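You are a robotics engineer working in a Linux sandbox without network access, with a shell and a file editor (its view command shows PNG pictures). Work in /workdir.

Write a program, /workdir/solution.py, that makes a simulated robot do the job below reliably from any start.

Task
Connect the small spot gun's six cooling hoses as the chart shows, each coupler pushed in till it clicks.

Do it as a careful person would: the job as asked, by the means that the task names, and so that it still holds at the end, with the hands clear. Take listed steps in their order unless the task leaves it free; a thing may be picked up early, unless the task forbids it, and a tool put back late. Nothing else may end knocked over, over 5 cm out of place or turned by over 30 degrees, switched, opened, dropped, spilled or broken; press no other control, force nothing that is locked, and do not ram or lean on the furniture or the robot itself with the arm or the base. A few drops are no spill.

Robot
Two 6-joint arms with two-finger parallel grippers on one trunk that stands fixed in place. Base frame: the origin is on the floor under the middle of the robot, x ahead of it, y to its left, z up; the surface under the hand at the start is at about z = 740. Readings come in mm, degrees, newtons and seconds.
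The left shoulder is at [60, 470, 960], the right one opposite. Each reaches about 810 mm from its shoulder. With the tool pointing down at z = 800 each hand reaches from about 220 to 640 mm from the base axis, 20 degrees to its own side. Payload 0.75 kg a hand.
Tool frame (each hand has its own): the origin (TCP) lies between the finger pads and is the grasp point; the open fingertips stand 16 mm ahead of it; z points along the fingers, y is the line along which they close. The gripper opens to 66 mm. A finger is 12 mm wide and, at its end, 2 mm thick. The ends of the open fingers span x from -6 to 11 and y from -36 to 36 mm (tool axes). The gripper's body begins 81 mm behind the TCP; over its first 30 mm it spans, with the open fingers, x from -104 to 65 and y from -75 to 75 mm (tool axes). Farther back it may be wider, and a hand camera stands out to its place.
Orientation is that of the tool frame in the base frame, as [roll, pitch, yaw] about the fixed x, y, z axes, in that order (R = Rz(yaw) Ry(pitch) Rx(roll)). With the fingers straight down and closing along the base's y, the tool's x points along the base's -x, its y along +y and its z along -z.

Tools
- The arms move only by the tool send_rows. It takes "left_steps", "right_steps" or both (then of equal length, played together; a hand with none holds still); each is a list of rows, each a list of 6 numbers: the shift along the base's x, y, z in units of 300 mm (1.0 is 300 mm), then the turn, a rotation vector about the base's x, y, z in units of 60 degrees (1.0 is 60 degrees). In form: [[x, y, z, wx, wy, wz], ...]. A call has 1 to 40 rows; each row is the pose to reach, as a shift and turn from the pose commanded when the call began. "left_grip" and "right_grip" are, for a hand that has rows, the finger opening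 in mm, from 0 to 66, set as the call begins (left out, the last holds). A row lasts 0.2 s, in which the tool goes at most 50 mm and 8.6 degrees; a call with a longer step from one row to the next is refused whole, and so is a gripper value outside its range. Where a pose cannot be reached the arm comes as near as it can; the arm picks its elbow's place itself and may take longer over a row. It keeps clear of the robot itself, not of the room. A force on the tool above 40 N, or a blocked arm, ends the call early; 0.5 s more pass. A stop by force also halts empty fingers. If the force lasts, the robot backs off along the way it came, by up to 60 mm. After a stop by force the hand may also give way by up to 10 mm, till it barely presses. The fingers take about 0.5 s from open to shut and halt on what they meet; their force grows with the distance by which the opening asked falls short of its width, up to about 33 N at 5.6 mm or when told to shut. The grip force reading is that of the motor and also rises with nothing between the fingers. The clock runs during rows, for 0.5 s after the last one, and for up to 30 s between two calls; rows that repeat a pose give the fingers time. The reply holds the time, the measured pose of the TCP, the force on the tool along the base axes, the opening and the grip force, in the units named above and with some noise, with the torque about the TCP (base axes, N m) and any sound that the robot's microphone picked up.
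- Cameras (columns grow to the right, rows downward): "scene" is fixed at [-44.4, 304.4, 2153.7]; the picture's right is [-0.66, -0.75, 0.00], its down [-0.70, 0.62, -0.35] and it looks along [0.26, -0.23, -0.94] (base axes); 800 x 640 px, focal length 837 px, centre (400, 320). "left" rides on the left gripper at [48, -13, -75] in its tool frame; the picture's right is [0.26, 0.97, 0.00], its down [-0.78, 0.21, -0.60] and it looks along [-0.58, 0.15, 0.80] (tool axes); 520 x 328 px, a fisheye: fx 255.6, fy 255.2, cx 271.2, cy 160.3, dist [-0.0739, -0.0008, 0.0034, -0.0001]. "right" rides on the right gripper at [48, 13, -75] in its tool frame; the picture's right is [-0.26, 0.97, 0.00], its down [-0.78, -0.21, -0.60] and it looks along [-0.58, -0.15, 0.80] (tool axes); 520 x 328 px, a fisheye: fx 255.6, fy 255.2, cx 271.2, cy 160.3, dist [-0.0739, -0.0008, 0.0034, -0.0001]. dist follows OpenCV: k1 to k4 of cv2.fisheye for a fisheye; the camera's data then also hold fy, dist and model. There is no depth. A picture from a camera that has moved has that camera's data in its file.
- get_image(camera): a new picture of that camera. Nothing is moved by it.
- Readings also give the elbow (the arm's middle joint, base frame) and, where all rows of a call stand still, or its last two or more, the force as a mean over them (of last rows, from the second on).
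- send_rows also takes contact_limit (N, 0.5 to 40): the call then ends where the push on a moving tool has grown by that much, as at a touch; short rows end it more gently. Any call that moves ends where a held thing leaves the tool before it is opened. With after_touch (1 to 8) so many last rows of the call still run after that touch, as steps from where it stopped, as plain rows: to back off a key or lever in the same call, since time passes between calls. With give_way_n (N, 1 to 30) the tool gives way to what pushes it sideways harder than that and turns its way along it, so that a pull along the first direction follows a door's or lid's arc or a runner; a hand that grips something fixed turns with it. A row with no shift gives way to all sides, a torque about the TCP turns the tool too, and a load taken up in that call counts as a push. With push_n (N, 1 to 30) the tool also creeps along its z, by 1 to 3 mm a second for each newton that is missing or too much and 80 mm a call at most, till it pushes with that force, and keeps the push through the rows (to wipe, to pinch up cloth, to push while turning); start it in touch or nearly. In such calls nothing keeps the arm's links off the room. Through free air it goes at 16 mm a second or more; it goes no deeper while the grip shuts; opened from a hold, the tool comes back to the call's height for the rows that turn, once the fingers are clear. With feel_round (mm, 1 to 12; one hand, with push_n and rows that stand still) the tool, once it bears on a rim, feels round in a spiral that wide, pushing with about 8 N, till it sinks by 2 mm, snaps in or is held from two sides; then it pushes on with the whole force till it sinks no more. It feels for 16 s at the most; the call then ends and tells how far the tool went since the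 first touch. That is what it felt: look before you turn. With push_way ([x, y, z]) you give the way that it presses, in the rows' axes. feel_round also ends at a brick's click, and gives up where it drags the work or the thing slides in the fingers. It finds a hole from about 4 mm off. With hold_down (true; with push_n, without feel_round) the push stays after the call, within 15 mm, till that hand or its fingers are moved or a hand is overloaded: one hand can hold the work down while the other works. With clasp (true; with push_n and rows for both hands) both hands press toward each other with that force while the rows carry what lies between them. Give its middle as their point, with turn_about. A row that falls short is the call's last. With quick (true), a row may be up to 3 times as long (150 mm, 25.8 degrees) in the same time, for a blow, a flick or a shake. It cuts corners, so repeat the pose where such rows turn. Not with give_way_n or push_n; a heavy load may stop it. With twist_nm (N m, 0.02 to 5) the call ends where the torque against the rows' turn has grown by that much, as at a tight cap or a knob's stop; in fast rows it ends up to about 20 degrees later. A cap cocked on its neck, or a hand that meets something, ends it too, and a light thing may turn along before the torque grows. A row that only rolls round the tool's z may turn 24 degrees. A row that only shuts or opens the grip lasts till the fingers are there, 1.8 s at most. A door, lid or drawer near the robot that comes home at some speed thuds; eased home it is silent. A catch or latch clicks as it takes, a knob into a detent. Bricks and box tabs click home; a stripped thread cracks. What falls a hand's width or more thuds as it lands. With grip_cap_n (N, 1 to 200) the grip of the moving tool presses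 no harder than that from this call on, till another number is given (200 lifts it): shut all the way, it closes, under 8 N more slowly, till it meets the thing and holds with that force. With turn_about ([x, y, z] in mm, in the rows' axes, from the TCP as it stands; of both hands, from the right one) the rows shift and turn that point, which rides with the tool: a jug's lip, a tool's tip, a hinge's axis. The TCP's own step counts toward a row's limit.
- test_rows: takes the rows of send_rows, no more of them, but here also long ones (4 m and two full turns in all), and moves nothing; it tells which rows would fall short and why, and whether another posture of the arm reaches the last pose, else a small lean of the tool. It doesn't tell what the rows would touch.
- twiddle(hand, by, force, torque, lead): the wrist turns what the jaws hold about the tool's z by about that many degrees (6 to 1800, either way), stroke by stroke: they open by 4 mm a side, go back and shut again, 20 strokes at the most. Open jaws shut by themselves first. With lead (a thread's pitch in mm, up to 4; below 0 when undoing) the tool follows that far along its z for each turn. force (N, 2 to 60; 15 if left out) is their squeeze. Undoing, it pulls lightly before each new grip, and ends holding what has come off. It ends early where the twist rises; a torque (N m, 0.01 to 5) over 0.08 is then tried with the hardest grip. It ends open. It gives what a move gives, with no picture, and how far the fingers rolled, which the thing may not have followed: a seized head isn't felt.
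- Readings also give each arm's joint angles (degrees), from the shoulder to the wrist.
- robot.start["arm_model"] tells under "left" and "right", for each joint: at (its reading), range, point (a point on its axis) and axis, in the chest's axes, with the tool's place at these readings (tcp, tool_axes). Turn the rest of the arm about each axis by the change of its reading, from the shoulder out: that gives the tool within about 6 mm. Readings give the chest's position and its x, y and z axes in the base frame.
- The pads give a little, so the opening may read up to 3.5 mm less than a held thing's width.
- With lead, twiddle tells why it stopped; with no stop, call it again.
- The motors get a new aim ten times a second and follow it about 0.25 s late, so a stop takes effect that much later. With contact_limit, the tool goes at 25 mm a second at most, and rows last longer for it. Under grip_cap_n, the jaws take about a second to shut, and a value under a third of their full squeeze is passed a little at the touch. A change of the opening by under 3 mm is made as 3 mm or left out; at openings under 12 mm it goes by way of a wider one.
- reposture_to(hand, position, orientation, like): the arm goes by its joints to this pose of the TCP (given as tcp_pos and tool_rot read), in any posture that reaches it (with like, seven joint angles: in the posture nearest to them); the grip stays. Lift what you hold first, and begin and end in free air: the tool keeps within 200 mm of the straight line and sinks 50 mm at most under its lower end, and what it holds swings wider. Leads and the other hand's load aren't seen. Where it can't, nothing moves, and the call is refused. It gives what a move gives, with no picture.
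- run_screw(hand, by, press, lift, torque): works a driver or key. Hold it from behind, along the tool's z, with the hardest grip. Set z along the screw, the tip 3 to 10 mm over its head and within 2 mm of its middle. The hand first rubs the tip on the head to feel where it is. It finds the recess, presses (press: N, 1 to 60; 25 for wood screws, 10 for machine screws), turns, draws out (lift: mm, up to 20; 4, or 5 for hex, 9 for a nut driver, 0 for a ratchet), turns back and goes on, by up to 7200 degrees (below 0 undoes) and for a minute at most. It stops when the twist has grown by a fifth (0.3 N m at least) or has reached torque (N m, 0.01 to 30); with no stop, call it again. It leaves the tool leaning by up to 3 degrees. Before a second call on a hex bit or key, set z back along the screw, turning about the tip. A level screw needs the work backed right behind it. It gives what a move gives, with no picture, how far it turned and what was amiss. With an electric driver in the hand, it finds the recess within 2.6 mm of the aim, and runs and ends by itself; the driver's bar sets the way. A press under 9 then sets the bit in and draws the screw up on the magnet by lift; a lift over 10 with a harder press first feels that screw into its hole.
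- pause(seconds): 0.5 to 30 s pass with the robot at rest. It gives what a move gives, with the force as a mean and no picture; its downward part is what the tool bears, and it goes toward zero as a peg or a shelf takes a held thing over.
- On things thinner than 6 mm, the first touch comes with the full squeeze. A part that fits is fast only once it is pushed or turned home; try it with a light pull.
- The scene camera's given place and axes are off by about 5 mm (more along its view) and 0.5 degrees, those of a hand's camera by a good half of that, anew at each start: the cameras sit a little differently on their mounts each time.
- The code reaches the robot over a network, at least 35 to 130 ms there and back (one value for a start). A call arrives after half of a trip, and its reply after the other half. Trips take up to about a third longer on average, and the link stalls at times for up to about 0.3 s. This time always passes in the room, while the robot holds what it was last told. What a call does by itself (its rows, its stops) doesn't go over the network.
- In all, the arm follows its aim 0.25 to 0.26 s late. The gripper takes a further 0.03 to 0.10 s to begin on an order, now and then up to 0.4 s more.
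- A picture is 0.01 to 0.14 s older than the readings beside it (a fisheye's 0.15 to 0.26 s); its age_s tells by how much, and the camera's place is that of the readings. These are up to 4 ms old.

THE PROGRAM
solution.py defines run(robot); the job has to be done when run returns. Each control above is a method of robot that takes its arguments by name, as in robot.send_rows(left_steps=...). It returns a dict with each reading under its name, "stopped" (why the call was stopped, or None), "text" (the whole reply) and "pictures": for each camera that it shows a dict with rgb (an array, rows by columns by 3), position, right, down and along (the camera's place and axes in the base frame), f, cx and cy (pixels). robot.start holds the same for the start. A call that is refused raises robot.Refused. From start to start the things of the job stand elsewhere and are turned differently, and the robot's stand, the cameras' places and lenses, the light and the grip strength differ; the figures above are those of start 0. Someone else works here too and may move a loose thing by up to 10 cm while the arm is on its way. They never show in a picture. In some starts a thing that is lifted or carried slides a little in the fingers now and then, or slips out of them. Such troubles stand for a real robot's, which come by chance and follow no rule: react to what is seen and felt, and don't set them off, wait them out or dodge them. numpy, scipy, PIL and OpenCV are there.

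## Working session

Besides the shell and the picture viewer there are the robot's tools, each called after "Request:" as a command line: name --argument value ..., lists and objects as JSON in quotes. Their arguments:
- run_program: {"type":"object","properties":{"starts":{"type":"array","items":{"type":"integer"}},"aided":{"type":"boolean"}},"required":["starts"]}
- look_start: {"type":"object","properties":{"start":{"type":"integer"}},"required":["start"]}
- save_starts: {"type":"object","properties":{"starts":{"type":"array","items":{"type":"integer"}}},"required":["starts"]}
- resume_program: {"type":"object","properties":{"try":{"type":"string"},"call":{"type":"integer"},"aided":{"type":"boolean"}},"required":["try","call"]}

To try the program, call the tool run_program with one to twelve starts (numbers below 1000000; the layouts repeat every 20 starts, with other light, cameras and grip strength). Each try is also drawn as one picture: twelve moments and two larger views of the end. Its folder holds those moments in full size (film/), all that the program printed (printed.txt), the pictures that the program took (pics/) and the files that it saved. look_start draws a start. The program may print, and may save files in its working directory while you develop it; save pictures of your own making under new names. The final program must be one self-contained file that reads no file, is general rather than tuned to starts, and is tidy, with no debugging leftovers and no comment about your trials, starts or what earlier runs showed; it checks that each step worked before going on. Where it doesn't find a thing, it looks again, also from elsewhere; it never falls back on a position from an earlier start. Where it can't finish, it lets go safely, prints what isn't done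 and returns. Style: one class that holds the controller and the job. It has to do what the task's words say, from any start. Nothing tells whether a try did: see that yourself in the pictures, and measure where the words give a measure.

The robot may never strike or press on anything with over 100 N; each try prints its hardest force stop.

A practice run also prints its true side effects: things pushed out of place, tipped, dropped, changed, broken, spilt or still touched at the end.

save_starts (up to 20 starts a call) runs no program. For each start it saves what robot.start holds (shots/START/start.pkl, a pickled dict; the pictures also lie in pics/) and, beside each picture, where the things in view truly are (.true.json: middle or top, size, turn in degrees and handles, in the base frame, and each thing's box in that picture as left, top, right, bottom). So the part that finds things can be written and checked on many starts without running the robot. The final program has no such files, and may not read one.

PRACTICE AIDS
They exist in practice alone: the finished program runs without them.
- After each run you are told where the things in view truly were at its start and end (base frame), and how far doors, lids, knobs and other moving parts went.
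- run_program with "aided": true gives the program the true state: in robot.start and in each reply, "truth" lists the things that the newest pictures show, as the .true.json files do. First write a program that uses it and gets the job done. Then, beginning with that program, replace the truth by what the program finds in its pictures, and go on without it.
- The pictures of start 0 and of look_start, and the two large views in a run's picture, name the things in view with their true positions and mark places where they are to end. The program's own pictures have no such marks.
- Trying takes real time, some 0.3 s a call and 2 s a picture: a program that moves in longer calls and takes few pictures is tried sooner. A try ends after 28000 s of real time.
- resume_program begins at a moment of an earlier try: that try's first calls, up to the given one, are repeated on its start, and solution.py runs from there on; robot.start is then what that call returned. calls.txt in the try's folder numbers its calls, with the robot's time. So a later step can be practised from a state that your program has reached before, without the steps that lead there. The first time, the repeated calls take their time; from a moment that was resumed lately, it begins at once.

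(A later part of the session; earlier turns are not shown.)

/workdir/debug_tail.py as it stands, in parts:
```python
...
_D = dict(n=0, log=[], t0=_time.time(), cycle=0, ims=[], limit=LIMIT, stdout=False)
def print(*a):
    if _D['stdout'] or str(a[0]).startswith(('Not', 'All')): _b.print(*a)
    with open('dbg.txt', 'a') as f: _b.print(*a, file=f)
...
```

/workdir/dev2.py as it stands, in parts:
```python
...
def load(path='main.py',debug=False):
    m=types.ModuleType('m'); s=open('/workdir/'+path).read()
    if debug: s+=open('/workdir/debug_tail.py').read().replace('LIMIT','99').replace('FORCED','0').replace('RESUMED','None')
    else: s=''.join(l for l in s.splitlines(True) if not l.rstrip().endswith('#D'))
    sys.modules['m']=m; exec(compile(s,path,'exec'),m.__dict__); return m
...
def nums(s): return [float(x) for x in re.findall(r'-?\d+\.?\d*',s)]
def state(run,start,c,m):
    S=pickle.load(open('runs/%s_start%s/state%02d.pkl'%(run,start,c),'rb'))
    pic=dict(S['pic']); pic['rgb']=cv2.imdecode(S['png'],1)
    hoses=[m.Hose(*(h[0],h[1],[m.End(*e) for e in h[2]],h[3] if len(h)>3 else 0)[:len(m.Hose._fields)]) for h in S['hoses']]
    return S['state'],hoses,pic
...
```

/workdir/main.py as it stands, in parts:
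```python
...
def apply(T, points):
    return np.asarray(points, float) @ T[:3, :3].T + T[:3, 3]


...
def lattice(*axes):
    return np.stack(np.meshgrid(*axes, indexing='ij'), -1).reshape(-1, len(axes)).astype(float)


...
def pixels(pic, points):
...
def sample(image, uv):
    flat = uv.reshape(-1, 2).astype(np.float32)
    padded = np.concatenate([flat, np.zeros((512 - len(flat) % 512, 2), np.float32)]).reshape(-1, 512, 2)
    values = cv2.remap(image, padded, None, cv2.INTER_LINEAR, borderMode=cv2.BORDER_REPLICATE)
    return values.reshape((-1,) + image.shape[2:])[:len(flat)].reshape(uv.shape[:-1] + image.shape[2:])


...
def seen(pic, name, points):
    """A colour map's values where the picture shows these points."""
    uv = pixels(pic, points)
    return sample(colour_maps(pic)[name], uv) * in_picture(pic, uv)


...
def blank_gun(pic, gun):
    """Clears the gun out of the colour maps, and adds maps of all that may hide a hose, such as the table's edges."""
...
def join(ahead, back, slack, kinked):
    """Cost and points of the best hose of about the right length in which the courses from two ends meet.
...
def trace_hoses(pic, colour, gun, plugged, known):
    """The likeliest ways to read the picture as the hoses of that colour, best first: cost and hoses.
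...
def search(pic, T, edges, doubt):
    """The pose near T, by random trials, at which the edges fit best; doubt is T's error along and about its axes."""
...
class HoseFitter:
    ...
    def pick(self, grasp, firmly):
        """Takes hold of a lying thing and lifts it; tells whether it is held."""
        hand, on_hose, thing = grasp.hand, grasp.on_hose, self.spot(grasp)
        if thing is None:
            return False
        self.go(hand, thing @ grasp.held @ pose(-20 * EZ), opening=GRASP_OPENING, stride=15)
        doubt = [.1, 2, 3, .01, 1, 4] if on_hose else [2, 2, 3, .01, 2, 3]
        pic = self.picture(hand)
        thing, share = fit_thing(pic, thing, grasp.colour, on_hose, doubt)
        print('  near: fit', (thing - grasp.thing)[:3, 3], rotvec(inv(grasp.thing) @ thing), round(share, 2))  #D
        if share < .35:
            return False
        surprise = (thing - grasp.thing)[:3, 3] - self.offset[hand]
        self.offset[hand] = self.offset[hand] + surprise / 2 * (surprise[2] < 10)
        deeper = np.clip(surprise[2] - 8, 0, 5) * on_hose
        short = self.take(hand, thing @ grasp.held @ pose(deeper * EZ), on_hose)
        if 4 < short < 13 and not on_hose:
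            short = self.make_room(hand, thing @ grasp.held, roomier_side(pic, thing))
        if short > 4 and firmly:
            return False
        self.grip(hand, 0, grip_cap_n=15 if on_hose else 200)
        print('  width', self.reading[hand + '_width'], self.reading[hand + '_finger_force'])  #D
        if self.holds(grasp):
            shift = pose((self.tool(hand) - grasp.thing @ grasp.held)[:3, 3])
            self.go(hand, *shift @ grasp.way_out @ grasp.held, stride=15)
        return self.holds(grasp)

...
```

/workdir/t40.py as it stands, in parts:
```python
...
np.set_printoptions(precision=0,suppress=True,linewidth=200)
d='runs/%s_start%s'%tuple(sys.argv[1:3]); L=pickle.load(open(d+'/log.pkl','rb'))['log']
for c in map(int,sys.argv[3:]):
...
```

View /workdir/v/m.png

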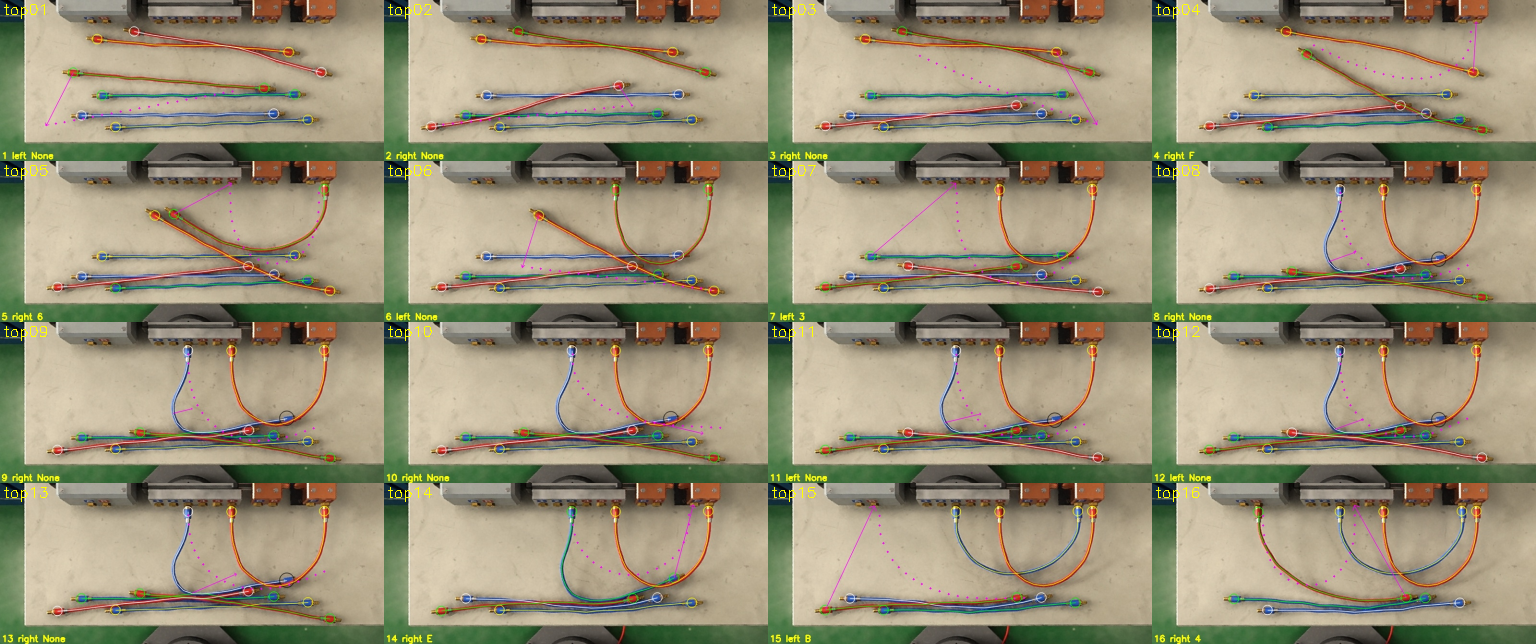

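```bash
cd /workdir && grep '^gun\|^  red\|^==' runs/031_start71/dbg.txt | cut -c1-190 | head -32; cat dev2.py | head -40; cat > t43.py <<'E'
# colour maps near the gun: t43.py RUN start cycle colour
from dev2 import *
m=load(debug=True); m._D['stdout']=True; m._D['trace']=True
out=[]
for a in sys.argv[2:]:
    run,s,c=a.split('/'); st,H,pic=state(run,s,int(c),m); gun=st['gun']; m.blank_gun(pic,gun); col=sys.argv[1]
    P=m.apply(gun,m.lattice(np.arange(70,-120,-.6),np.arange(260,-480,-.6),[m.LYING_Z-m.SOCKET_Z])); uv=m.pixels(pic,P); n=len(np.arange(70,-120,-.6))
    im=m.sample(pic['rgb'],uv).reshape(n,-1,3)[...,::-1]; M=np.dstack([m.seen(pic,k,P).reshape(n,-1) for k in ('over '+col,'brass',col)])
    out+= [im,(np.clip(M,0,1)*255).astype(np.uint8)]
    r=m.trace_hoses(pic,col,gun,st['plugged'],[]); print([(round(c),len(h)) for c,h in r[:5]])
cv2.imwrite('v/m.png',np.vstack(out))
E
python3 t43.py red 031/67/1 025/47/1
```

```text
gun [532.5  45.  802. ] 0.25 0.66541326
  red [-65, -46, -46, -45] [[((500, 212), 0.92), ((467, -287), 0.84), 5], [((414, 275), 0.94), ((373, -224), 0.85), 6], [((521, 116), 0.85), ((414, -372), 0.86), 6]]
== 1 t=44 real=59 276 left red (414,275) yaw 84 end tilt 20 lean 0 -> ~ (276,344) yaw 95
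  red [-75, -56, -56, -55] [[((500, 212), 0.92), ((466, -287), 0.84), 5], [((521, 116), 0.85), ((414, -372), 0.85), 6], [((273, 342), 0.92), ((380, -147), 0.85), 5]]
== 2 t=79 real=121 284 right red (380,-147) yaw -81 end tilt 20 lean 0 -> ~ (328,-181) yaw -87
  red [-73, -55, -54, -54] [[((500, 212), 0.92), ((466, -287), 0.84), 6], [((521, 116), 0.84), ((414, -372), 0.85), 7], [((274, 316), 0.91), ((328, -182), 0.85), 6]]
== 3 t=112 real=170 358 right red (466,-287) yaw -97 end tilt 20 lean 12 flip -> ~ (279,-391) yaw -100
  red [-74, -59, -56, -55] [[((521, 116), 0.85), ((414, -372), 0.87), 7], [((461, 62), 0.91), ((265, -394), 0.87), 5], [((274, 316), 0.91), ((328, -182), 0.71), 6]]
== 4 t=148 real=237 237 right red (414,-372) yaw -105 end tilt 20 lean 0 -> F 0
  red [-81, -66, -60, -60] [[((461, 62), 0.92), ((265, -394), 0.88), 5], ['F', ((465, 12), 0.92), 7], [((274, 316), 0.91), ((328, -182), 0.72), 6]]
== 5 t=195 real=323 -99 right red (465,12) yaw 57 end tilt 28 lean 0 -> 6 0
  red [-83, -69, -62, -62] [[((461, 62), 0.92), ((265, -394), 0.88), 5], ['F', '6', 7], [((274, 316), 0.91), ((328, -182), 0.71), 6]]
== 6 t=240 real=413 275 left red (461,62) yaw 58 end tilt 0 lean -12 flip -> ~ (327,104) yaw 86
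  red [-99, -79, -79, -60] [['F', '6', 7], [((274, 316), 0.91), ((328, -182), 0.84), 6], [((330, 101), 0.93), ((262, -396), 0.88), 6]]
== 7 t=274 real=465 196 left blue (354,198) yaw 88 end tilt 28 lean 0 -> 3 -24
  red [-103, -84, -83, -64] [['F', '6', 9], [((315, 101), 0.93), ((248, -394), 0.88), 4], [((270, 316), 0.92), ((322, -182), 0.83), 4]]
== 8 t=327 real=577 -72 right blue (341,5) yaw -148 hose tilt 20 lean -12 flip -> ~ (365,-63) yaw -115
  red [-103, -84, -83, -64] [['F', '6', 9], [((315, 101), 0.93), ((248, -394), 0.88), 5], [((321, -182), 0.85), ((269, 316), 0.92), 5]]
== 9 t=354 real=625 -68 right blue (364,14) yaw -170 hose tilt 20 lean 0 flip -> ~ (377,-35) yaw -108
  red [-103, -84, -84, -82] [['F', '6', 10], [((315, 101), 0.93), ((249, -394), 0.86), 4], [((321, -182), 0.86), ((268, 316), 0.92), 4]]
== 10 t=380 real=664 -56 right blue (343,-232) yaw -82 hose tilt 20 lean 12 -> ~ (312,-366) yaw -72
  red [-103, -84, -83, -82] [['F', '6', 10], [((321, -182), 0.86), ((269, 316), 0.92), 4], [((315, 101), 0.93), ((249, -394), 0.86), 4]]
== 11 t=401 real=690 -56 left blue (341,5) yaw -149 hose tilt 20 lean 12 -> ~ (363,-89) yaw -64
  red [-104, -85, -83, -83] [['F', '6', 9], [((321, -182), 0.86), ((269, 316), 0.92), 4], [((315, 101), 0.93), ((249, -394), 0.86), 4]]
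== 12 t=430 real=720 -49 left blue (323,-12) yaw -123 hose tilt 20 lean 12 -> ~ (350,-86) yaw -90
  red [-103, -84, -83, -81] [['F', '6', 10], [((315, 101), 0.92), ((249, -394), 0.86), 4], [((321, -182), 0.86), ((269, 316), 0.92), 5]]
== 13 t=454 real=748 -50 right blue (315,-35) yaw -100 hose tilt 0 lean 0 -> ~ (365,-150) yaw -60
  red [-40, -23, -19, 12] [['F', '6', 9], [((270, 316), 0.93), ((302, -183), 0.82), 5]]
== 14 t=490 real=847 -84 right blue (356,-290) yaw -69 end tilt 20 lean -20 -> E 0
  red [-48, -29, -27, 0] [['F', '6', 8], [((304, -184), 0.86), ((272, 316), 0.92), 5]]
== 15 t=534 real=965 202 left red (272,316) yaw 96 end tilt 20 lean 0 -> B 0
  red [-43, -24, -23, 24] [['F', '6', 8], ['B', ((305, -197), 0.86), 7]]
import re,glob,json,pickle,sys,os,types,numpy as np,cv2
def load(path='main.py',debug=False):
    m=types.ModuleType('m'); s=open('/workdir/'+path).read()
    if debug: s+=open('/workdir/debug_tail.py').read().replace('LIMIT','99').replace('FORCED','0').replace('RESUMED','None')
    else: s=''.join(l for l in s.splitlines(True) if not l.rstrip().endswith('#D'))
    sys.modules['m']=m; exec(compile(s,path,'exec'),m.__dict__); return m
def loadpic(f):
    d=json.load(open(f[:-4]+'.json')); d={k:(np.array(v,float) if isinstance(v,list) else v) for k,v in d.items()}
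    d['rgb']=cv2.imread(f)[...,::-1].copy(); return d
def nums(s): return [float(x) for x in re.findall(r'-?\d+\.?\d*',s)]
def state(run,start,c,m):
    S=pickle.load(open('runs/%s_start%s/state%02d.pkl'%(run,start,c),'rb'))
    pic=dict(S['pic']); pic['rgb']=cv2.imdecode(S['png'],1)
    hoses=[m.Hose(*(h[0],h[1],[m.End(*e) for e in h[2]],h[3] if len(h)>3 else 0)[:len(m.Hose._fields)]) for h in S['hoses']]
    return S['state'],hoses,pic
def events(d):
    "hand pictures with their debug lines"
    T=open(d+'/dbg.txt').read(); files=[f for f in sorted(glob.glob(d+'/pics/*.png')) if 'scene' not in f and '/000_' not in f]
    ev=[]
    for c in T.split('\n== ')[1:]:
        h=c.split('\n')[0]
        for l in c.split('\n'):
            if l.startswith(('  hover','  near','  sight','  lodged','  seat')): ev.append((int(h.split()[0]),h,l))
    return [(f,)+e for f,e in zip(files[len(files)-len(ev):],ev)]
   ends [(0, (354, 342, 102, 0.87)), (1, (326, -143, -110, 0.81)), (2, (474, 260, 88, 0.78)), (3, (460, -237, -93, 0.76)), (4, (487, 117, 94, 0.66))]
   opts [(-12, 0, 1), (2, 2, 3), (6, 0), (8, 1), (17, 2), (17, 3), (37, 2, 4), (42, 3, 4), (43, 4)]
[(25, 2), (33, 3), (40, 2), (40, 2), (42, 2)]
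   ends [(0, (358, 348, 102, 0.88)), (1, (326, -140, -110, 0.78)), (2, (477, 264, 88, 0.74)), (3, (489, 120, 94, 0.68)), (4, (458, -234, -94, 0.69)), (5, (522, -377, -85, 0.49))]
   opts [(-8, 0, 1), (8, 0), (11, 1), (17, 2, 4), (31, 2), (32, 4), (36, 3, 5), (41, 2, 3), (43, 3), (46, 3, 4), (48, 5), (60, 4, 5)]
[(45, 3), (46, 2), (54, 3), (57, 3), (58, 3)]
```

View /workdir/v/m.png

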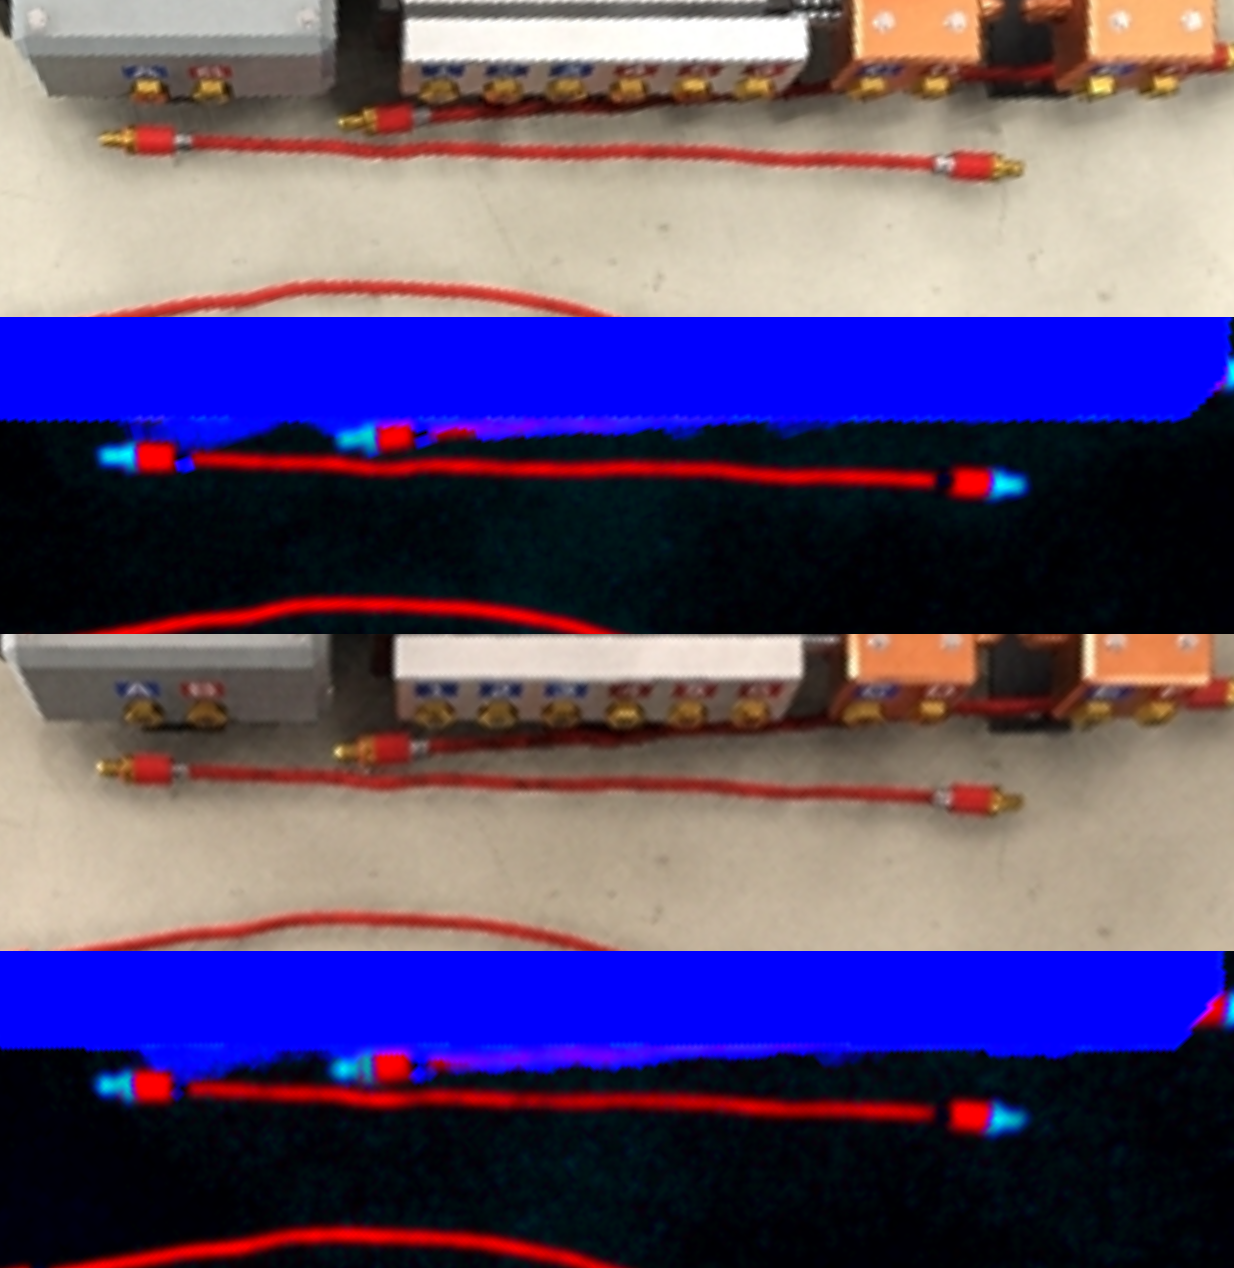

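```bash
cd /workdir && cat > t44.py <<'E'
# least room to the table's edges of the ends, by cycle
from dev2 import *
m=load()
for run in sys.argv[1:]:
  for d in sorted(glob.glob('runs/%s_start*'%run)):
    o=[]
    for f in sorted(glob.glob(d+'/state*.pkl')):
        S=pickle.load(open(f,'rb')); g=np.linalg.inv(S['state']['gun']); best=(999,'')
        for h in S['hoses']:
            for e in h[2]:
                if not e[2]:
                    x,y,_=m.apply(g,e[0][:3,3]); r=min((x+297,''),(359-y,'L'))
                    best=min(best,(r[0],r[1]+('s' if any(q[2] for q in h[2]) else '')+('?' if e[1]<.4 else '')))
        n=len(S['hoses']); o.append(('%.0f%s'%best if best[0]<60 else '.')+('(%d)'%n if n<6 else ''))
    print(d[5:],' '.join(o))
E
python3 t44.py 022 023 024 025 031 | cut -c1-200
```

```text
022_start0 32 33 32 33 33 33 33 33 33 33 33 33 32 33 33 33 32s .
022_start1 23 23 23 23 23 23 23 23 23 23 23 23 23 23 23 23 23 22(5) 22(5) 22s(5) 24s(5) 25s(5) .(5)
022_start10 55 55 55 55 55 55 55 55 55 55 55 55(4) 55(4) 55(4) 55(4) 55(4) .(4) .(4) .(4) .(4) .(4) .(4) .(4) .(4) .(4) .(4) .(4) .(4) .(4) .(4) .(4) .(4) .(4) .(4) .(4)
022_start11 35 35 35 35 35 35 35 35 35 35 35 35 35 35 35 55s . . .
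022_start2 49L 49L 50L 49L 49L 49L 49L 49L . 55s . 40Ls . 6? . . .(5)
022_start3 28 28 28 28 28 28 28 28 28 28 28 28 28 25s .
022_start4 21 21 21 21 21 21 21 21 21 21 20 21 21 21 20 21 20 40 40 . . . . .
022_start5 31 31 31 31 31 31 31 31 31 31 31 31 31 31 31 31 31 31 31 31 31 31 31 31 31 31 31 31 31 31 31 31 31 31 31
022_start6 16 16 16 16 16 16 16 16 16 16 16 16 16 16 16 16 14s .
022_start7 53 53 53 53 53 53 53 53 53 53 54 54 54 54 42L 7L 1L 1L 54 53 51s .
022_start8 41 41 41 41 41 41 41 41 41 41 41 41 41 41 41 41 41 41 41 41 41 41 41 41 41 41 41 41 41 41 38s .
022_start9 28 28 28 28 28 29 28 28 28 28 28 28 16 28 58s .
023_start10 55 55 55 55 55 55 55 55 55 55 55 53L 55 . . 55 55 55 55 55 55 . . . . . . . . . . . .
023_start12 24 24 24 24 24 24 24 24 24 24 24 24 24 24 24 26s . . . . . .
023_start13 28 28 28 28 28 28 28 28 28 28 28 29 28 28 28 39s . . . . . . . . .
023_start14 23 23 23 23 23 23 23 23 23 22 22 22 22 23s 23s 35s . . . . . . . . . . . . . . . . . . . . . . . . . . . . . . . . . . . . .
023_start15 22 22 22 22 22 22 22 22 22 22 22 22 22 22 22 23 23 37s . -194s? -196s? .(5) .(5) .(5) .(5) .(5) .(5) .(5) .(5) .(5) .(5) .(5) .(5) .(5) .(5) .(5) .(5) .(5) .(5) .(5) .(5) .(5) .(5) .(5) .(
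023_start16 33 33 33 33 33 33 33 33 33 23 23 30s . . . . . . .
023_start17 31 31 31 31 31 31 31 31 31 31 31 31 32 32 32 32 32 32 31 32 32 31 26s . . . . . . .
023_start18 25 25 25 25 25 25 25 25 25 25 25 26 25 25 25 25 30s . . . 41s . . .
023_start19 26 26 26 26 26 26 26 26 26 26 26 41s . . . . . . . 53s . -22s? 43s . -154s? . . . .(5) .(5) .(5) .(5) .(5) .(5) .(5) .(5) . . . . . . . . . . . . . . . . . . . . . . . . .
023_start5 31 31 31 31 31 31 31 12 12 15 11s . . 22s . . . . . . .
024_start20 33 33 33 33 33 33 33 33 33 33 31s . . . . . . . . . . .
024_start21 25 25 25 25 25 25 25 25 25 25 24 24 23s 24s 53s . . .
024_start22 50L 50L 50L 50L 50L 50L 50L 50L 50L 50L 42Ls 50L . -305? .(5) .(5) .(5) .(5) .(5) .(5) .(5) .(5) .(5) .(5) .(5) .(5) .(5) .(5) .(5) .(5) .(5) .(5) .(5) .(5) .(5) .(5) .(5) .(5) .(5) .(5) .
024_start23 31 31 31 31 31 31 31 31 31 31 31 31 31 28s . . . . . .
024_start24 24 24 24 24 24 24 24 24 24 24 24 24 24 24 58s . . .
024_start25 34 34 34 34 34 34 34 34 34 34 29s . . . . 14L . -144s? -200s? -160s? -130s? -131s? -109s? -163s? -121s? -127s? -119s? -125s? -114s? -126s? -132s? -112s? -115s? -110s? -104s? -107s? -94s? 1
024_start26 20 20 19 19 20 20 20 20 20 20 19 19 20 20 20 31s . . . . . . . . . . . . . . . . . . . . . . . . . . . . . .
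024_start27 57 57 57 57 57 57 57 57 57 47Ls 57 54s . . . . . . . . . . . . . . . . . . . . . . . . . . . 55 59 . . . . 54
024_start28 38 38 38 38 38 38 38 38 38 36s 34s . . . . -216? 45s 30s 28s 53s 23s 24 35s 51s . . .(5) .(5) .(5) .(5) .(5) .(5) .(5) .(5) .(5) .(5) .(5) .(5) .(5) .(5) .(5) .(5) .(5) .(5) .(5) .(5)
024_start29 25 25 25 25 25 25 25 26 25 25 25 26 25 43 43 43 . . . . . . . . . . . . . . 50s . . . . . . . .
024_start30 54 54 54 54 54 54 54 54 54 54 54 54 54 54 54 54 54 54 54 54 60s . 53 14 43 . 54 . . 34 53 24 . . . . . . . . . . .
024_start31 37 37 37 37 37 37 37 37 37 37 37 37 37 39s . . . . . . . . . . -164s? 40s .
025_start40 32 32 31 32 32 32 32 32 32 32 32 32 32 32 32 32 32 29s .
025_start41 24 24 24 24 24 24 24 22 23 23 23 23 23 23 8 8 8 12s .
025_start42 47L 47L 37 33 33 33 33 33 33 33 33 33 33 33 42s 58 58 59 59 . . . . .
025_start44 25 25 25 25 25 25 25 25 25 25 25 25 25 8 8 -202s? -178s? -180s? -178s? -172s? -175s? -166s? -171s? -186s? -180s? 24 -409? -405? -405? -405? -405? -405? -405? .(5) .(5) .(5) .(5) .(5) .(5) 
025_start45 33 33 33 30 30 31 26s 33 33 33 33 32 58 58 51 29L . . . . . . . . . . 50s 42s .
025_start46 15 15 15 15 15 15 15 15 15 15 15 15 15 16 15 19s .
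025_start47 55 40 46 32 32 32 32 18 24 46 49 49 49 49 49 49 50s 54L 53L 53L 54L 54L 54L 57L 57L 58L 25 . . 52s .
025_start48 37 37 37 37 30 31 30 24 25s 37 37 37 37 45s 55 52 52 15 . . . . . .
025_start49 29 29 29 29 29 29 29 29 29 29 29 29 29 29 29s 46 . . 59s .
025_start50 57 57 35 32 34 34 34 35 35 35 45 47L 51 52 51 51 52 56 56 56 56 48s . . . . .
025_start51 41 39 41 41 41 41 41 39 39 39 39 39s 38s 39 39 39 39 39 39 39 39 40 40 38 38 36 36 . . . 60s . . . . 42L 37L 38L 38L . . . . . . .
025_start57 30 30 30 30 30 30 30 30 30 30 30 30 31 31 29s . . . . . . . . .
031_start60 32 32 32 32 32 32 32 32 32 32 27s . . . . . . . . . . . . 13s 14s 14s 37s .
031_start62 50L 50L 48L 48L 48L 48L 48L 50 50 59 59 34 46s 43s 58 58 58 58 52 52 54 54 54 54 52s .
031_start63 25 25 25 25 25 25 25 25 25 25 25 25 25 25 18s . 26L . . . . .
031_start64 26 26 26 26 26 26 26 26 26 26 26 23 22 26 26 28s 46 . . 12s . .
031_start65 33 33 33 33 33 33 33 31s 33 33 33 29 29 29 29 . .
031_start66 17 17 17 17 17 17 17 17 17 17 17 17 17 25s 56 56 . . .
031_start67 53(5) 53(5) 53(5) 53(5) 53(5) 53(5) 53(5) 53(5) 53(5) 53(5) 53(5) 53(5) 47s(5) .(5) 54Ls(5) 33Ls(5) .(5) .(5) .(5) .(5) .(5) .(5) .(5) .(5) .(5) .(5) .(5) .(5) .(5) .(5)
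031_start68 35 36 35 29 29 23 23 23 29 29 29 29 29 29 29 26 26 28 28 28 28s . 58 58 57 39L 57 53s .
031_start70 57 57 40 40 41 41 40 41 41 41 40 38s 57 55s . . . 35s .
031_start71 37 37 37 28 28 28 25 11 11 12 12 12 12 36(5) 37(5) 37(5) 37(5) 49s(5) .(5) .(5) .(5) .(5) .(5) .(5) .(5) .(5) .(5)
031_start72 22 22 22 22 22 21 18 22 22 22 22 22s 35 . . . . . .
031_start73 27 27 27 19? 19? 27 24 22s 24 22 21 39 43 42 38 43? . . . .
```

```bash
cd /workdir && awk '/^== 7 /,/^== 14 /' runs/031_start71/dbg.txt | grep -v '^  red\|^   tip\|^   press' | cut -c1-190 | head -90; cat > t45.py <<'E'
# hose grips: outcome against what was seen
from dev2 import *
for run in sys.argv[1:]:
  for d in sorted(glob.glob('runs/%s_start*'%run)):
    for c in open(d+'/dbg.txt').read().split('\n== ')[1:]:
        h=c.split('\n')[0]
        if ' hose ' not in h: continue
        L=c.split('\n'); hv=[l for l in L if l.startswith('  hover')]; nr=[l for l in L if l.startswith('  near')]; w=[l for l in L if l.startswith('  width')]; at=[l for l in L if l.startswith('   at')]
        if 'FAILED' in c:
            a=nums(hv[0]) if hv else []; b=nums(nr[0]) if nr else []
            print(d[5:].replace('start',''),h.split()[0],re.search(r'tilt.*?->',h).group(0)[:-2],'| m %.2f dz %.0f sh %.2f'%(a[3],a[6]-a[2],a[-1]) if a else '','| dz %.0f sh %.2f'%(b[2]-a[2],b[-1]) if b else '','| short %.1f'%-nums(at[-1])[2] if at else '',w[0] if w else '')
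E
python3 t45.py 031 025 | head -70
```

```text
== 7 t=274 real=465 196 left blue (354,198) yaw 88 end tilt 28 lean 0 -> 3 -24
  hover: reg [10.5 -5.8  0. ] 0.76 fit [10.4 -8.2 -1.1] [-0.  -2.2  1.7] clear 0.9
  near: fit [ 8.3 -8.9 -3.1] [ 0.  -2.1  1.4] 0.82
   at [-0.7  0.4 -6.6] [2.2, -2.9, 3.0]
   at [ 0.4 -0.9 -4.3] [1.8, -3.6, 3.3]
   at [ 0.9 -0.7 -2.5] [3.3, -6.1, 8.4]
   at [ 0.9 -0.7 -2.3] [0.5, -3.7, 9.5]
  width 15.5 31.9
  sight: slip [0.2 0.4 1.1] [-0.  -0.6  0.3] 0.68 socket [ -6.2 -17.2   4. ] [-0.9  0.   0. ] 126 tip [-17.7  10.    5.6]
  sight: slip [-0.1  0.1  1.2] [ 0.  -0.5  0.2] 0.66 socket [ -6.2 -16.7   3.8] [-0.   0.   0.3] 101 tip [-14.1  -0.8   0.1]
   !! 313.0 left ['stopped in row 2 (left hand): the force on the tool passed its limit at 40 N (the rea']
   !! 314.3 left ['stopped in row 3 (left hand): the force on the tool passed its limit at 40 N (the rea']
   !! 315.6 left ['stopped in row 2 (left hand): the force on the tool passed its limit at 40 N (the rea']
   !! 316.7 left ['stopped in row 3 (left hand): the force on the tool passed its limit at 40 N (the rea']
  blue [-17, -3, 2, 2] [[((292, -337), 0.84), ((272, 164), 0.83), 16], [((302, 253), 0.86), ((307, -248), 0.78), 27], ['3', ((347, -282), 0.0), 23]]
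    option -100 plug_ [ 347. -282.] 102 right blue (347,-282) yaw -85 end tilt 20 lean 0 -> E 0
    option -80 shift [ 347. -282.] 8 right blue (341,5) yaw -148 hose tilt 20 lean -12 flip -> ~ (365,-63) yaw -115
== 8 t=327 real=577 -72 right blue (341,5) yaw -148 hose tilt 20 lean -12 flip -> ~ (365,-63) yaw -115
  hover: reg [12.3  6.9 -5.8] 0.77 fit [13.4  5.3 -4.3] [-0.  -0.   4.7] clear 0.83
  near: fit [12.8  6.  -4.2] [-0.  -0.   5.1] 0.47
   at [ 0.5  0.4 -7.3] [-7.5, -12.9, 9.8]
   at [-2.4  2.1 -4.8] [-11.4, -16.8, 13.7]
   at [-2.8  2.4 -4.2] [-16.3, -24.0, 20.5]
  width 4.3 17.2
  FAILED
  blue [-22, -5, -4, -2] [[((292, -337), 0.84), ((272, 164), 0.83), 17], [((302, 253), 0.86), ((307, -248), 0.78), 27], ['3', ((351, -282), 0.0), 23]]
    option -100 plug_ [ 351. -282.] 107 right blue (351,-282) yaw -81 end tilt 20 lean -20 -> E 0
    option -80 shift [ 351. -282.] 12 right blue (364,14) yaw -170 hose tilt 20 lean 0 flip -> ~ (377,-35) yaw -108
== 9 t=354 real=625 -68 right blue (364,14) yaw -170 hose tilt 20 lean 0 flip -> ~ (377,-35) yaw -108
  hover: reg [ 2.6 -2.6 -5. ] 0.85 fit [ 3.  -4.8 -2.8] [ 0.  -0.   4.1] clear 0.75
  near: fit [ 2.9 -4.6 -2. ] [ 0.  -0.   5.2] 0.5
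   at [ 0.  -0.3 -7.1] [-9.2, -15.8, 4.1]
   at [ 0.5 -0.7 -0.9] [-9.1, -15.9, 4.7]
   at [ 0.8 -0.7  0.6] [-8.9, -17.2, 4.4]
  width 4.0 16.8
  FAILED
  blue [-24, -6, -6, -6] [[((291, -336), 0.85), ((272, 164), 0.83), 16], [((302, 253), 0.85), ((307, -248), 0.8), 27], ['3', ((350, -281), 0.0), 21]]
    option -100 plug_ [ 350. -281.] 106 right blue (350,-281) yaw -82 end tilt 20 lean -20 -> E 0
    option -80 shift [ 350. -281.] 24 right blue (343,-232) yaw -82 hose tilt 20 lean 12 -> ~ (312,-366) yaw -72
== 10 t=380 real=664 -56 right blue (343,-232) yaw -82 hose tilt 20 lean 12 -> ~ (312,-366) yaw -72
  hover: reg [-5.2 -5.6 -3.5] 0.92 fit [-6.3 -5.7 -3.6] [ 0.  -0.  -0.9] clear 0.39
  near: fit [-5.4 -5.6 -3.6] [-0.  -0.  -1.6] 0.33
  FAILED
  blue [-24, -6, -6, -5] [[((291, -336), 0.84), ((272, 164), 0.83), 16], [((302, 253), 0.86), ((307, -248), 0.8), 27], ['3', ((347, -282), 0.0), 22]]
    option -100 plug_ [ 347. -282.] 101 right blue (347,-282) yaw -84 end tilt 12 lean 0 -> E 0
    option -80 shift [ 347. -282.] 24 left blue (341,5) yaw -149 hose tilt 20 lean 12 -> ~ (363,-89) yaw -64
== 11 t=401 real=690 -56 left blue (341,5) yaw -149 hose tilt 20 lean 12 -> ~ (363,-89) yaw -64
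  hover: reg [ -1.6 -15.3  -1.6] 0.68 fit [ -2.5 -13.6  -2.8] [ -0.    0.1 -16.1] clear 0.47
  near: fit [ -2.3 -14.5  -2.3] [ -0.    0.1 -18.4] 0.28
  FAILED
  blue [-25, -7, -6, -6] [[((291, -336), 0.84), ((272, 164), 0.83), 16], [((302, 253), 0.86), ((307, -248), 0.81), 26], ['3', ((348, -282), 0.0), 22]]
    option -100 plug_ [ 348. -282.] 104 right blue (348,-282) yaw -87 end tilt 28 lean 0 -> E 0
    option -80 shift [ 348. -282.] 31 left blue (323,-12) yaw -123 hose tilt 20 lean 12 -> ~ (350,-86) yaw -90
== 12 t=430 real=720 -49 left blue (323,-12) yaw -123 hose tilt 20 lean 12 -> ~ (350,-86) yaw -90
  hover: reg [ -1.6 -15.3  -1.6] 0.82 fit [ -4.  -13.8  -1.8] [-0.   0.   8.5] clear 0.44
  near: fit [ -4.4 -13.7  -2.9] [-0.  0.  7.] 0.31
  FAILED
  blue [-24, -6, -6, -5] [[((292, -337), 0.84), ((272, 164), 0.83), 17], [((302, 253), 0.86), ((307, -248), 0.81), 26], ['3', ((349, -281), 0.0), 22]]
    option -100 plug_ [ 349. -281.] 106 right blue (349,-281) yaw -82 end tilt 20 lean -20 -> E 0
    option -80 shift [ 349. -281.] 30 right blue (315,-35) yaw -100 hose tilt 0 lean 0 -> ~ (365,-150) yaw -60
== 13 t=454 real=748 -50 right blue (315,-35) yaw -100 hose tilt 0 lean 0 -> ~ (365,-150) yaw -60
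  hover: reg [-1.2  0.4 -3.5] 0.93 fit [-1.9  0.5 -4.3] [ 0.  -0.   1.7] clear 0.83
  near: fit [-0.3  0.3 -5.7] [ 0. -0. -0.] 0.72
   at [  0.1   0.9 -11.6] [-7.6, -14.2, 6.3]
   at [ 2.3 -1.  -8.8] [-5.7, -8.6, 13.1]
   at [ 2.6 -0.2 -8.1] [-2.7, -1.9, 20.9]
  width 10.1 17.4
   !! 489.9 right ['heard: thud, thud']
  blue [-49, -34, -34, -31] [[((291, -336), 0.84), ((272, 164), 0.8), 8], ['3', ((356, -290), 0.71), 11], [((302, 252), 0.86), ((304, -246), 0.76), 15]]
    option -100 plug_ [ 356. -290.] 16 right blue (356,-290) yaw -69 end tilt 20 lean -20 -> E 0
== 14 t=490 real=847 -84 right blue (356,-290) yaw -69 end tilt 20 lean -20 -> E 0
031_64 10 tilt 20 lean -12 flip  | m 0.94 dz -0 sh 0.72 | dz 1 sh 0.50 | short 0.2   width 3.8 16.2
031_68 23 tilt 20 lean 12 flip     
031_71 8 tilt 20 lean -12 flip  | m 0.77 dz 2 sh 0.83 | dz 2 sh 0.47 | short 4.2   width 4.3 17.2
031_71 9 tilt 20 lean 0 flip  | m 0.85 dz 2 sh 0.75 | dz 3 sh 0.50 | short -0.6   width 4.0 16.8
031_71 10 tilt 20 lean 12  | m 0.92 dz -0 sh 0.39 | dz -0 sh 0.33  
031_71 11 tilt 20 lean 12  | m 0.68 dz -1 sh 0.47 | dz -1 sh 0.28  
031_71 12 tilt 20 lean 12  | m 0.82 dz -0 sh 0.44 | dz -1 sh 0.31  
025_47 23 tilt 0 lean 0 flip  | m 0.84 dz -1 sh 0.55 | dz -0 sh 0.50 | short 7.8   width 13.4 12.4
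025_57 5 tilt 20 lean 0  | m 0.55 dz 28 sh 0.39 | dz 28 sh 0.03  
```

```bash
cd /workdir && cat > t46.py <<'E'
# hose grips: widths
from dev2 import *
R=[]
for run in sys.argv[1:]:
  for d in sorted(glob.glob('runs/%s_start*'%run)):
    L0=pickle.load(open(d+'/log.pkl','rb'))['log']
    for c in open(d+'/dbg.txt').read().split('\n== ')[1:]:
        h=c.split('\n')[0]
        if ' hose ' not in h: continue
        L=c.split('\n'); hv=[l for l in L if l.startswith('  hover')]; nr=[l for l in L if l.startswith('  near')]; w=[l for l in L if l.startswith('  width')]; at=[l for l in L if l.startswith('   at')]
        if w:
            a=nums(hv[0]); b=nums(nr[0]); n=int(h.split()[0]); ws=[r[hd+'_width'] for cy,hd,_,_,r in L0 if cy==n and r[hd+'_finger_force']>8]
            R.append((nums(w[0])[0],'%s/%d dz %.0f sh %.2f short %.1f F %.0f -> %s %s'%(d[5:].replace('start',''),n,b[2]-a[2],b[-1],-nums(at[-1])[2],nums(w[0])[1],ws[-1:] ,'FAILED'*('FAILED' in c))))
R.sort(); print(len(R),np.percentile([r[0] for r in R],[5,10,25,50,75,90,95]))
for r in R:
    if not 5<=r[0]<=6.2: print(*r)
E
python3 t46.py 031 025 024 023 | head -90
```

```text
217 [2.38 4.26 5.9  6.2  6.6  6.9  8.82]
0.0 023_19/58 dz -2 sh 0.52 short -0.2 F 21 -> [0.0] FAILED
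0.0 024_25/24 dz 25 sh 0.35 short -0.2 F 15 -> [0.0] FAILED
0.0 024_27/25 dz -1 sh 0.50 short -0.1 F 8 -> [0.0] FAILED
0.4 023_14/46 dz -0 sh 0.50 short 0.1 F 33 -> [0.4] FAILED
0.4 023_14/49 dz 1 sh 0.50 short -0.7 F 30 -> [0.4] FAILED
0.5 023_19/27 dz -0 sh 0.51 short 1.1 F 23 -> [0.5] FAILED
0.5 023_19/60 dz -2 sh 0.51 short -0.7 F 29 -> [0.5] FAILED
0.6 024_27/22 dz 0 sh 0.51 short -0.7 F 30 -> [0.6] FAILED
0.9 023_19/47 dz 1 sh 0.50 short -1.7 F 12 -> [0.9] FAILED
2.2 023_14/24 dz 0 sh 0.50 short 1.8 F 17 -> [2.2] FAILED
2.3 023_17/14 dz -0 sh 0.50 short -0.5 F 17 -> [2.3] FAILED
2.4 024_25/21 dz 1 sh 0.39 short 2.6 F 16 -> [2.4] FAILED
3.0 024_25/34 dz 4 sh 0.50 short -0.7 F 17 -> [3.0] FAILED
3.5 023_15/20 dz -0 sh 0.36 short -0.2 F 17 -> [3.5] FAILED
3.7 024_27/21 dz 3 sh 0.48 short -1.0 F 17 -> [3.7] FAILED
3.8 031_64/10 dz 1 sh 0.50 short 0.2 F 16 -> [3.8] FAILED
3.9 023_19/38 dz 0 sh 0.50 short 0.3 F 17 -> [3.9] FAILED
3.9 023_19/46 dz 1 sh 0.50 short -0.5 F 17 -> [3.9] FAILED
4.0 031_71/9 dz 3 sh 0.50 short -0.6 F 17 -> [4.0] FAILED
4.2 023_14/23 dz 0 sh 0.50 short 8.0 F 33 -> [4.2] FAILED
4.2 023_14/34 dz 3 sh 0.36 short -0.1 F 16 -> [4.2] FAILED
4.2 024_25/19 dz 1 sh 0.47 short 3.8 F 17 -> [4.2] FAILED
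4.3 031_71/8 dz 2 sh 0.47 short 4.2 F 17 -> [4.3] FAILED
4.5 024_25/26 dz 23 sh 0.78 short 0.0 F 17 -> [4.5] FAILED
4.6 023_13/3 dz 0 sh 0.50 short 3.0 F 16 -> [4.6] FAILED
4.6 023_18/10 dz 3 sh 0.50 short -0.1 F 17 -> [4.6] FAILED
4.8 024_25/27 dz 22 sh 0.67 short -0.6 F 16 -> [5.1] 
4.8 025_47/21 dz 24 sh 0.86 short -0.1 F 17 -> [4.8] 
6.3 024_21/14 dz 3 sh 0.97 short 0.9 F 15 -> [6.3] 
6.3 024_25/18 dz 18 sh 0.75 short -1.1 F 23 -> [6.3] 
6.3 024_25/36 dz 48 sh 0.94 short 0.5 F 18 -> [6.3] 
6.3 024_26/11 dz 2 sh 1.00 short 3.2 F 16 -> [6.3] 
6.3 024_26/24 dz 2 sh 0.53 short 0.9 F 17 -> [6.3] 
6.3 024_26/32 dz 1 sh 0.42 short 0.8 F 15 -> [6.3] 
6.3 024_26/33 dz 1 sh 0.69 short 0.0 F 15 -> [6.3] 
6.3 024_26/34 dz 0 sh 0.83 short 1.3 F 16 -> [6.3] 
6.3 024_26/37 dz 1 sh 0.61 short 0.7 F 14 -> [6.3] 
6.3 024_26/43 dz 2 sh 0.58 short 0.3 F 23 -> [6.3] 
6.3 024_30/22 dz 4 sh 0.86 short -0.0 F 12 -> [6.3] 
6.3 024_30/25 dz 0 sh 0.58 short -0.1 F 17 -> [6.3] 
6.3 024_30/3 dz 5 sh 0.97 short -0.3 F 13 -> [6.3] 
6.3 024_30/38 dz 63 sh 0.39 short 0.1 F 17 -> [6.3] 
6.3 024_30/41 dz -0 sh 1.00 short -0.5 F 14 -> [6.3] 
6.3 024_30/6 dz 1 sh 1.00 short -2.2 F 17 -> [6.3] 
6.3 031_63/18 dz 16 sh 0.89 short -0.8 F 14 -> [6.3] 
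6.3 031_64/19 dz -2 sh 0.89 short -0.0 F 29 -> [6.5] 
6.4 023_10/3 dz 4 sh 0.72 short 0.5 F 15 -> [6.4] 
6.4 023_14/35 dz -1 sh 0.47 short -0.7 F 28 -> [6.4] 
6.4 023_19/44 dz 2 sh 0.87 short 0.7 F 28 -> [9.2] 
6.4 024_22/12 dz -3 sh 1.00 short 0.2 F 17 -> [6.0] 
6.4 024_29/28 dz 3 sh 0.81 short -0.4 F 14 -> [6.4] 
6.4 024_29/37 dz -1 sh 0.67 short 0.1 F 26 -> [6.4] 
6.4 025_47/20 dz 20 sh 0.97 short 0.4 F 18 -> [6.4] 
6.4 025_51/21 dz -6 sh 1.00 short 5.1 F 16 -> [6.6] 
6.4 025_51/35 dz -5 sh 1.00 short 7.9 F 13 -> [6.4] 
6.4 025_51/39 dz 0 sh 0.50 short 0.2 F 28 -> [6.3] 
6.4 025_51/42 dz -5 sh 1.00 short 6.8 F 16 -> [6.4] 
6.4 025_57/10 dz 0 sh 0.94 short 0.6 F 14 -> [6.4] 
6.4 025_57/16 dz -3 sh 0.89 short 1.0 F 28 -> [6.4] 
6.4 031_67/17 dz -3 sh 1.00 short 3.3 F 28 -> [6.4] 
6.4 031_72/5 dz -6 sh 0.94 short 2.9 F 22 -> [6.4] 
6.5 024_27/13 dz -3 sh 1.00 short 1.5 F 15 -> [6.5] 
6.5 024_27/14 dz -2 sh 1.00 short 0.5 F 19 -> [6.2] 
6.5 024_27/23 dz -0 sh 0.44 short 0.4 F 16 -> [6.5] 
6.5 024_27/37 dz 1 sh 0.86 short 0.4 F 15 -> [6.5] 
6.5 024_27/38 dz -0 sh 0.75 short -0.3 F 16 -> [6.5] 
6.5 024_27/44 dz 1 sh 0.69 short -0.1 F 26 -> [6.5] 
6.5 024_27/45 dz 0 sh 0.94 short 0.9 F 15 -> [6.5] 
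6.5 024_31/24 dz 11 sh 0.75 short 0.0 F 27 -> [6.5] 
6.5 024_31/5 dz -6 sh 1.00 short 2.1 F 22 -> [6.5] 
6.5 024_31/7 dz 3 sh 1.00 short 1.7 F 15 -> [6.5] 
6.5 025_45/26 dz 0 sh 1.00 short 3.6 F 20 -> [6.5] 
6.5 025_48/10 dz 7 sh 0.92 short -0.5 F 14 -> [6.5] 
6.5 031_64/17 dz -0 sh 1.00 short -0.0 F 14 -> [6.5] 
6.6 023_10/19 dz -2 sh 0.47 short -0.3 F 16 -> [6.6] 
6.6 023_14/33 dz -5 sh 0.97 short -0.5 F 27 -> [6.6] 
6.6 023_5/13 dz -0 sh 1.00 short 3.8 F 20 -> [6.6] 
6.6 024_20/14 dz -2 sh 0.69 short 0.7 F 28 -> [6.3] 
6.6 024_30/34 dz -5 sh 0.97 short -0.1 F 28 -> [6.6] 
6.6 025_44/31 dz -2 sh 0.72 short 2.0 F 19 -> [6.6] 
6.6 025_51/17 dz -6 sh 1.00 short 6.2 F 28 -> [7.0] 
6.6 025_51/31 dz -3 sh 0.94 short 5.5 F 15 -> [6.6] 
6.6 031_60/20 dz -4 sh 1.00 short 2.9 F 25 -> [6.6] 
6.6 031_64/4 dz -5 sh 0.81 short -0.6 F 26 -> [6.6] 
6.6 031_70/17 dz 2 sh 1.00 short 4.1 F 21 -> [6.9] 
6.7 024_26/18 dz -1 sh 1.00 short 3.1 F 24 -> [6.7] 
6.7 024_26/20 dz 2 sh 0.69 short 0.1 F 14 -> [6.7] 
6.7 024_26/26 dz -1 sh 0.78 short 1.6 F 19 -> [6.7] 
6.7 024_26/45 dz -2 sh 0.72 short -0.1 F 22 -> [6.7] 
```

```bash
cd /workdir && cat > t47.py <<'E'
from dev2 import *
rows=[]
for a in sys.argv[1:]:
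    run,s,c=a.split('/'); F=sorted(glob.glob('runs/%s_start%s/f%02d_*.jpg'%(run,s,int(c))))[:2]
    ims=[cv2.imread(f)[130:560,220:860] for f in F]
    for im in ims: cv2.putText(im,a,(5,25),0,.8,(0,255,255),2)
    rows.append(np.hstack(ims+[0*ims[0]]*(2-len(ims))))
if len(rows)%2: rows.append(0*rows[0])
cv2.imwrite('v/m.png',cv2.resize(np.vstack([np.hstack(rows[i:i+2]) for i in range(0,len(rows),2)]),None,fx=.7,fy=.7,interpolation=cv2.INTER_AREA))
E
python3 t47.py 031/71/8 031/71/9 031/71/11 031/71/13 031/64/10 024/27/21 023/19/38 023/17/14
```

```text
(no output)
```

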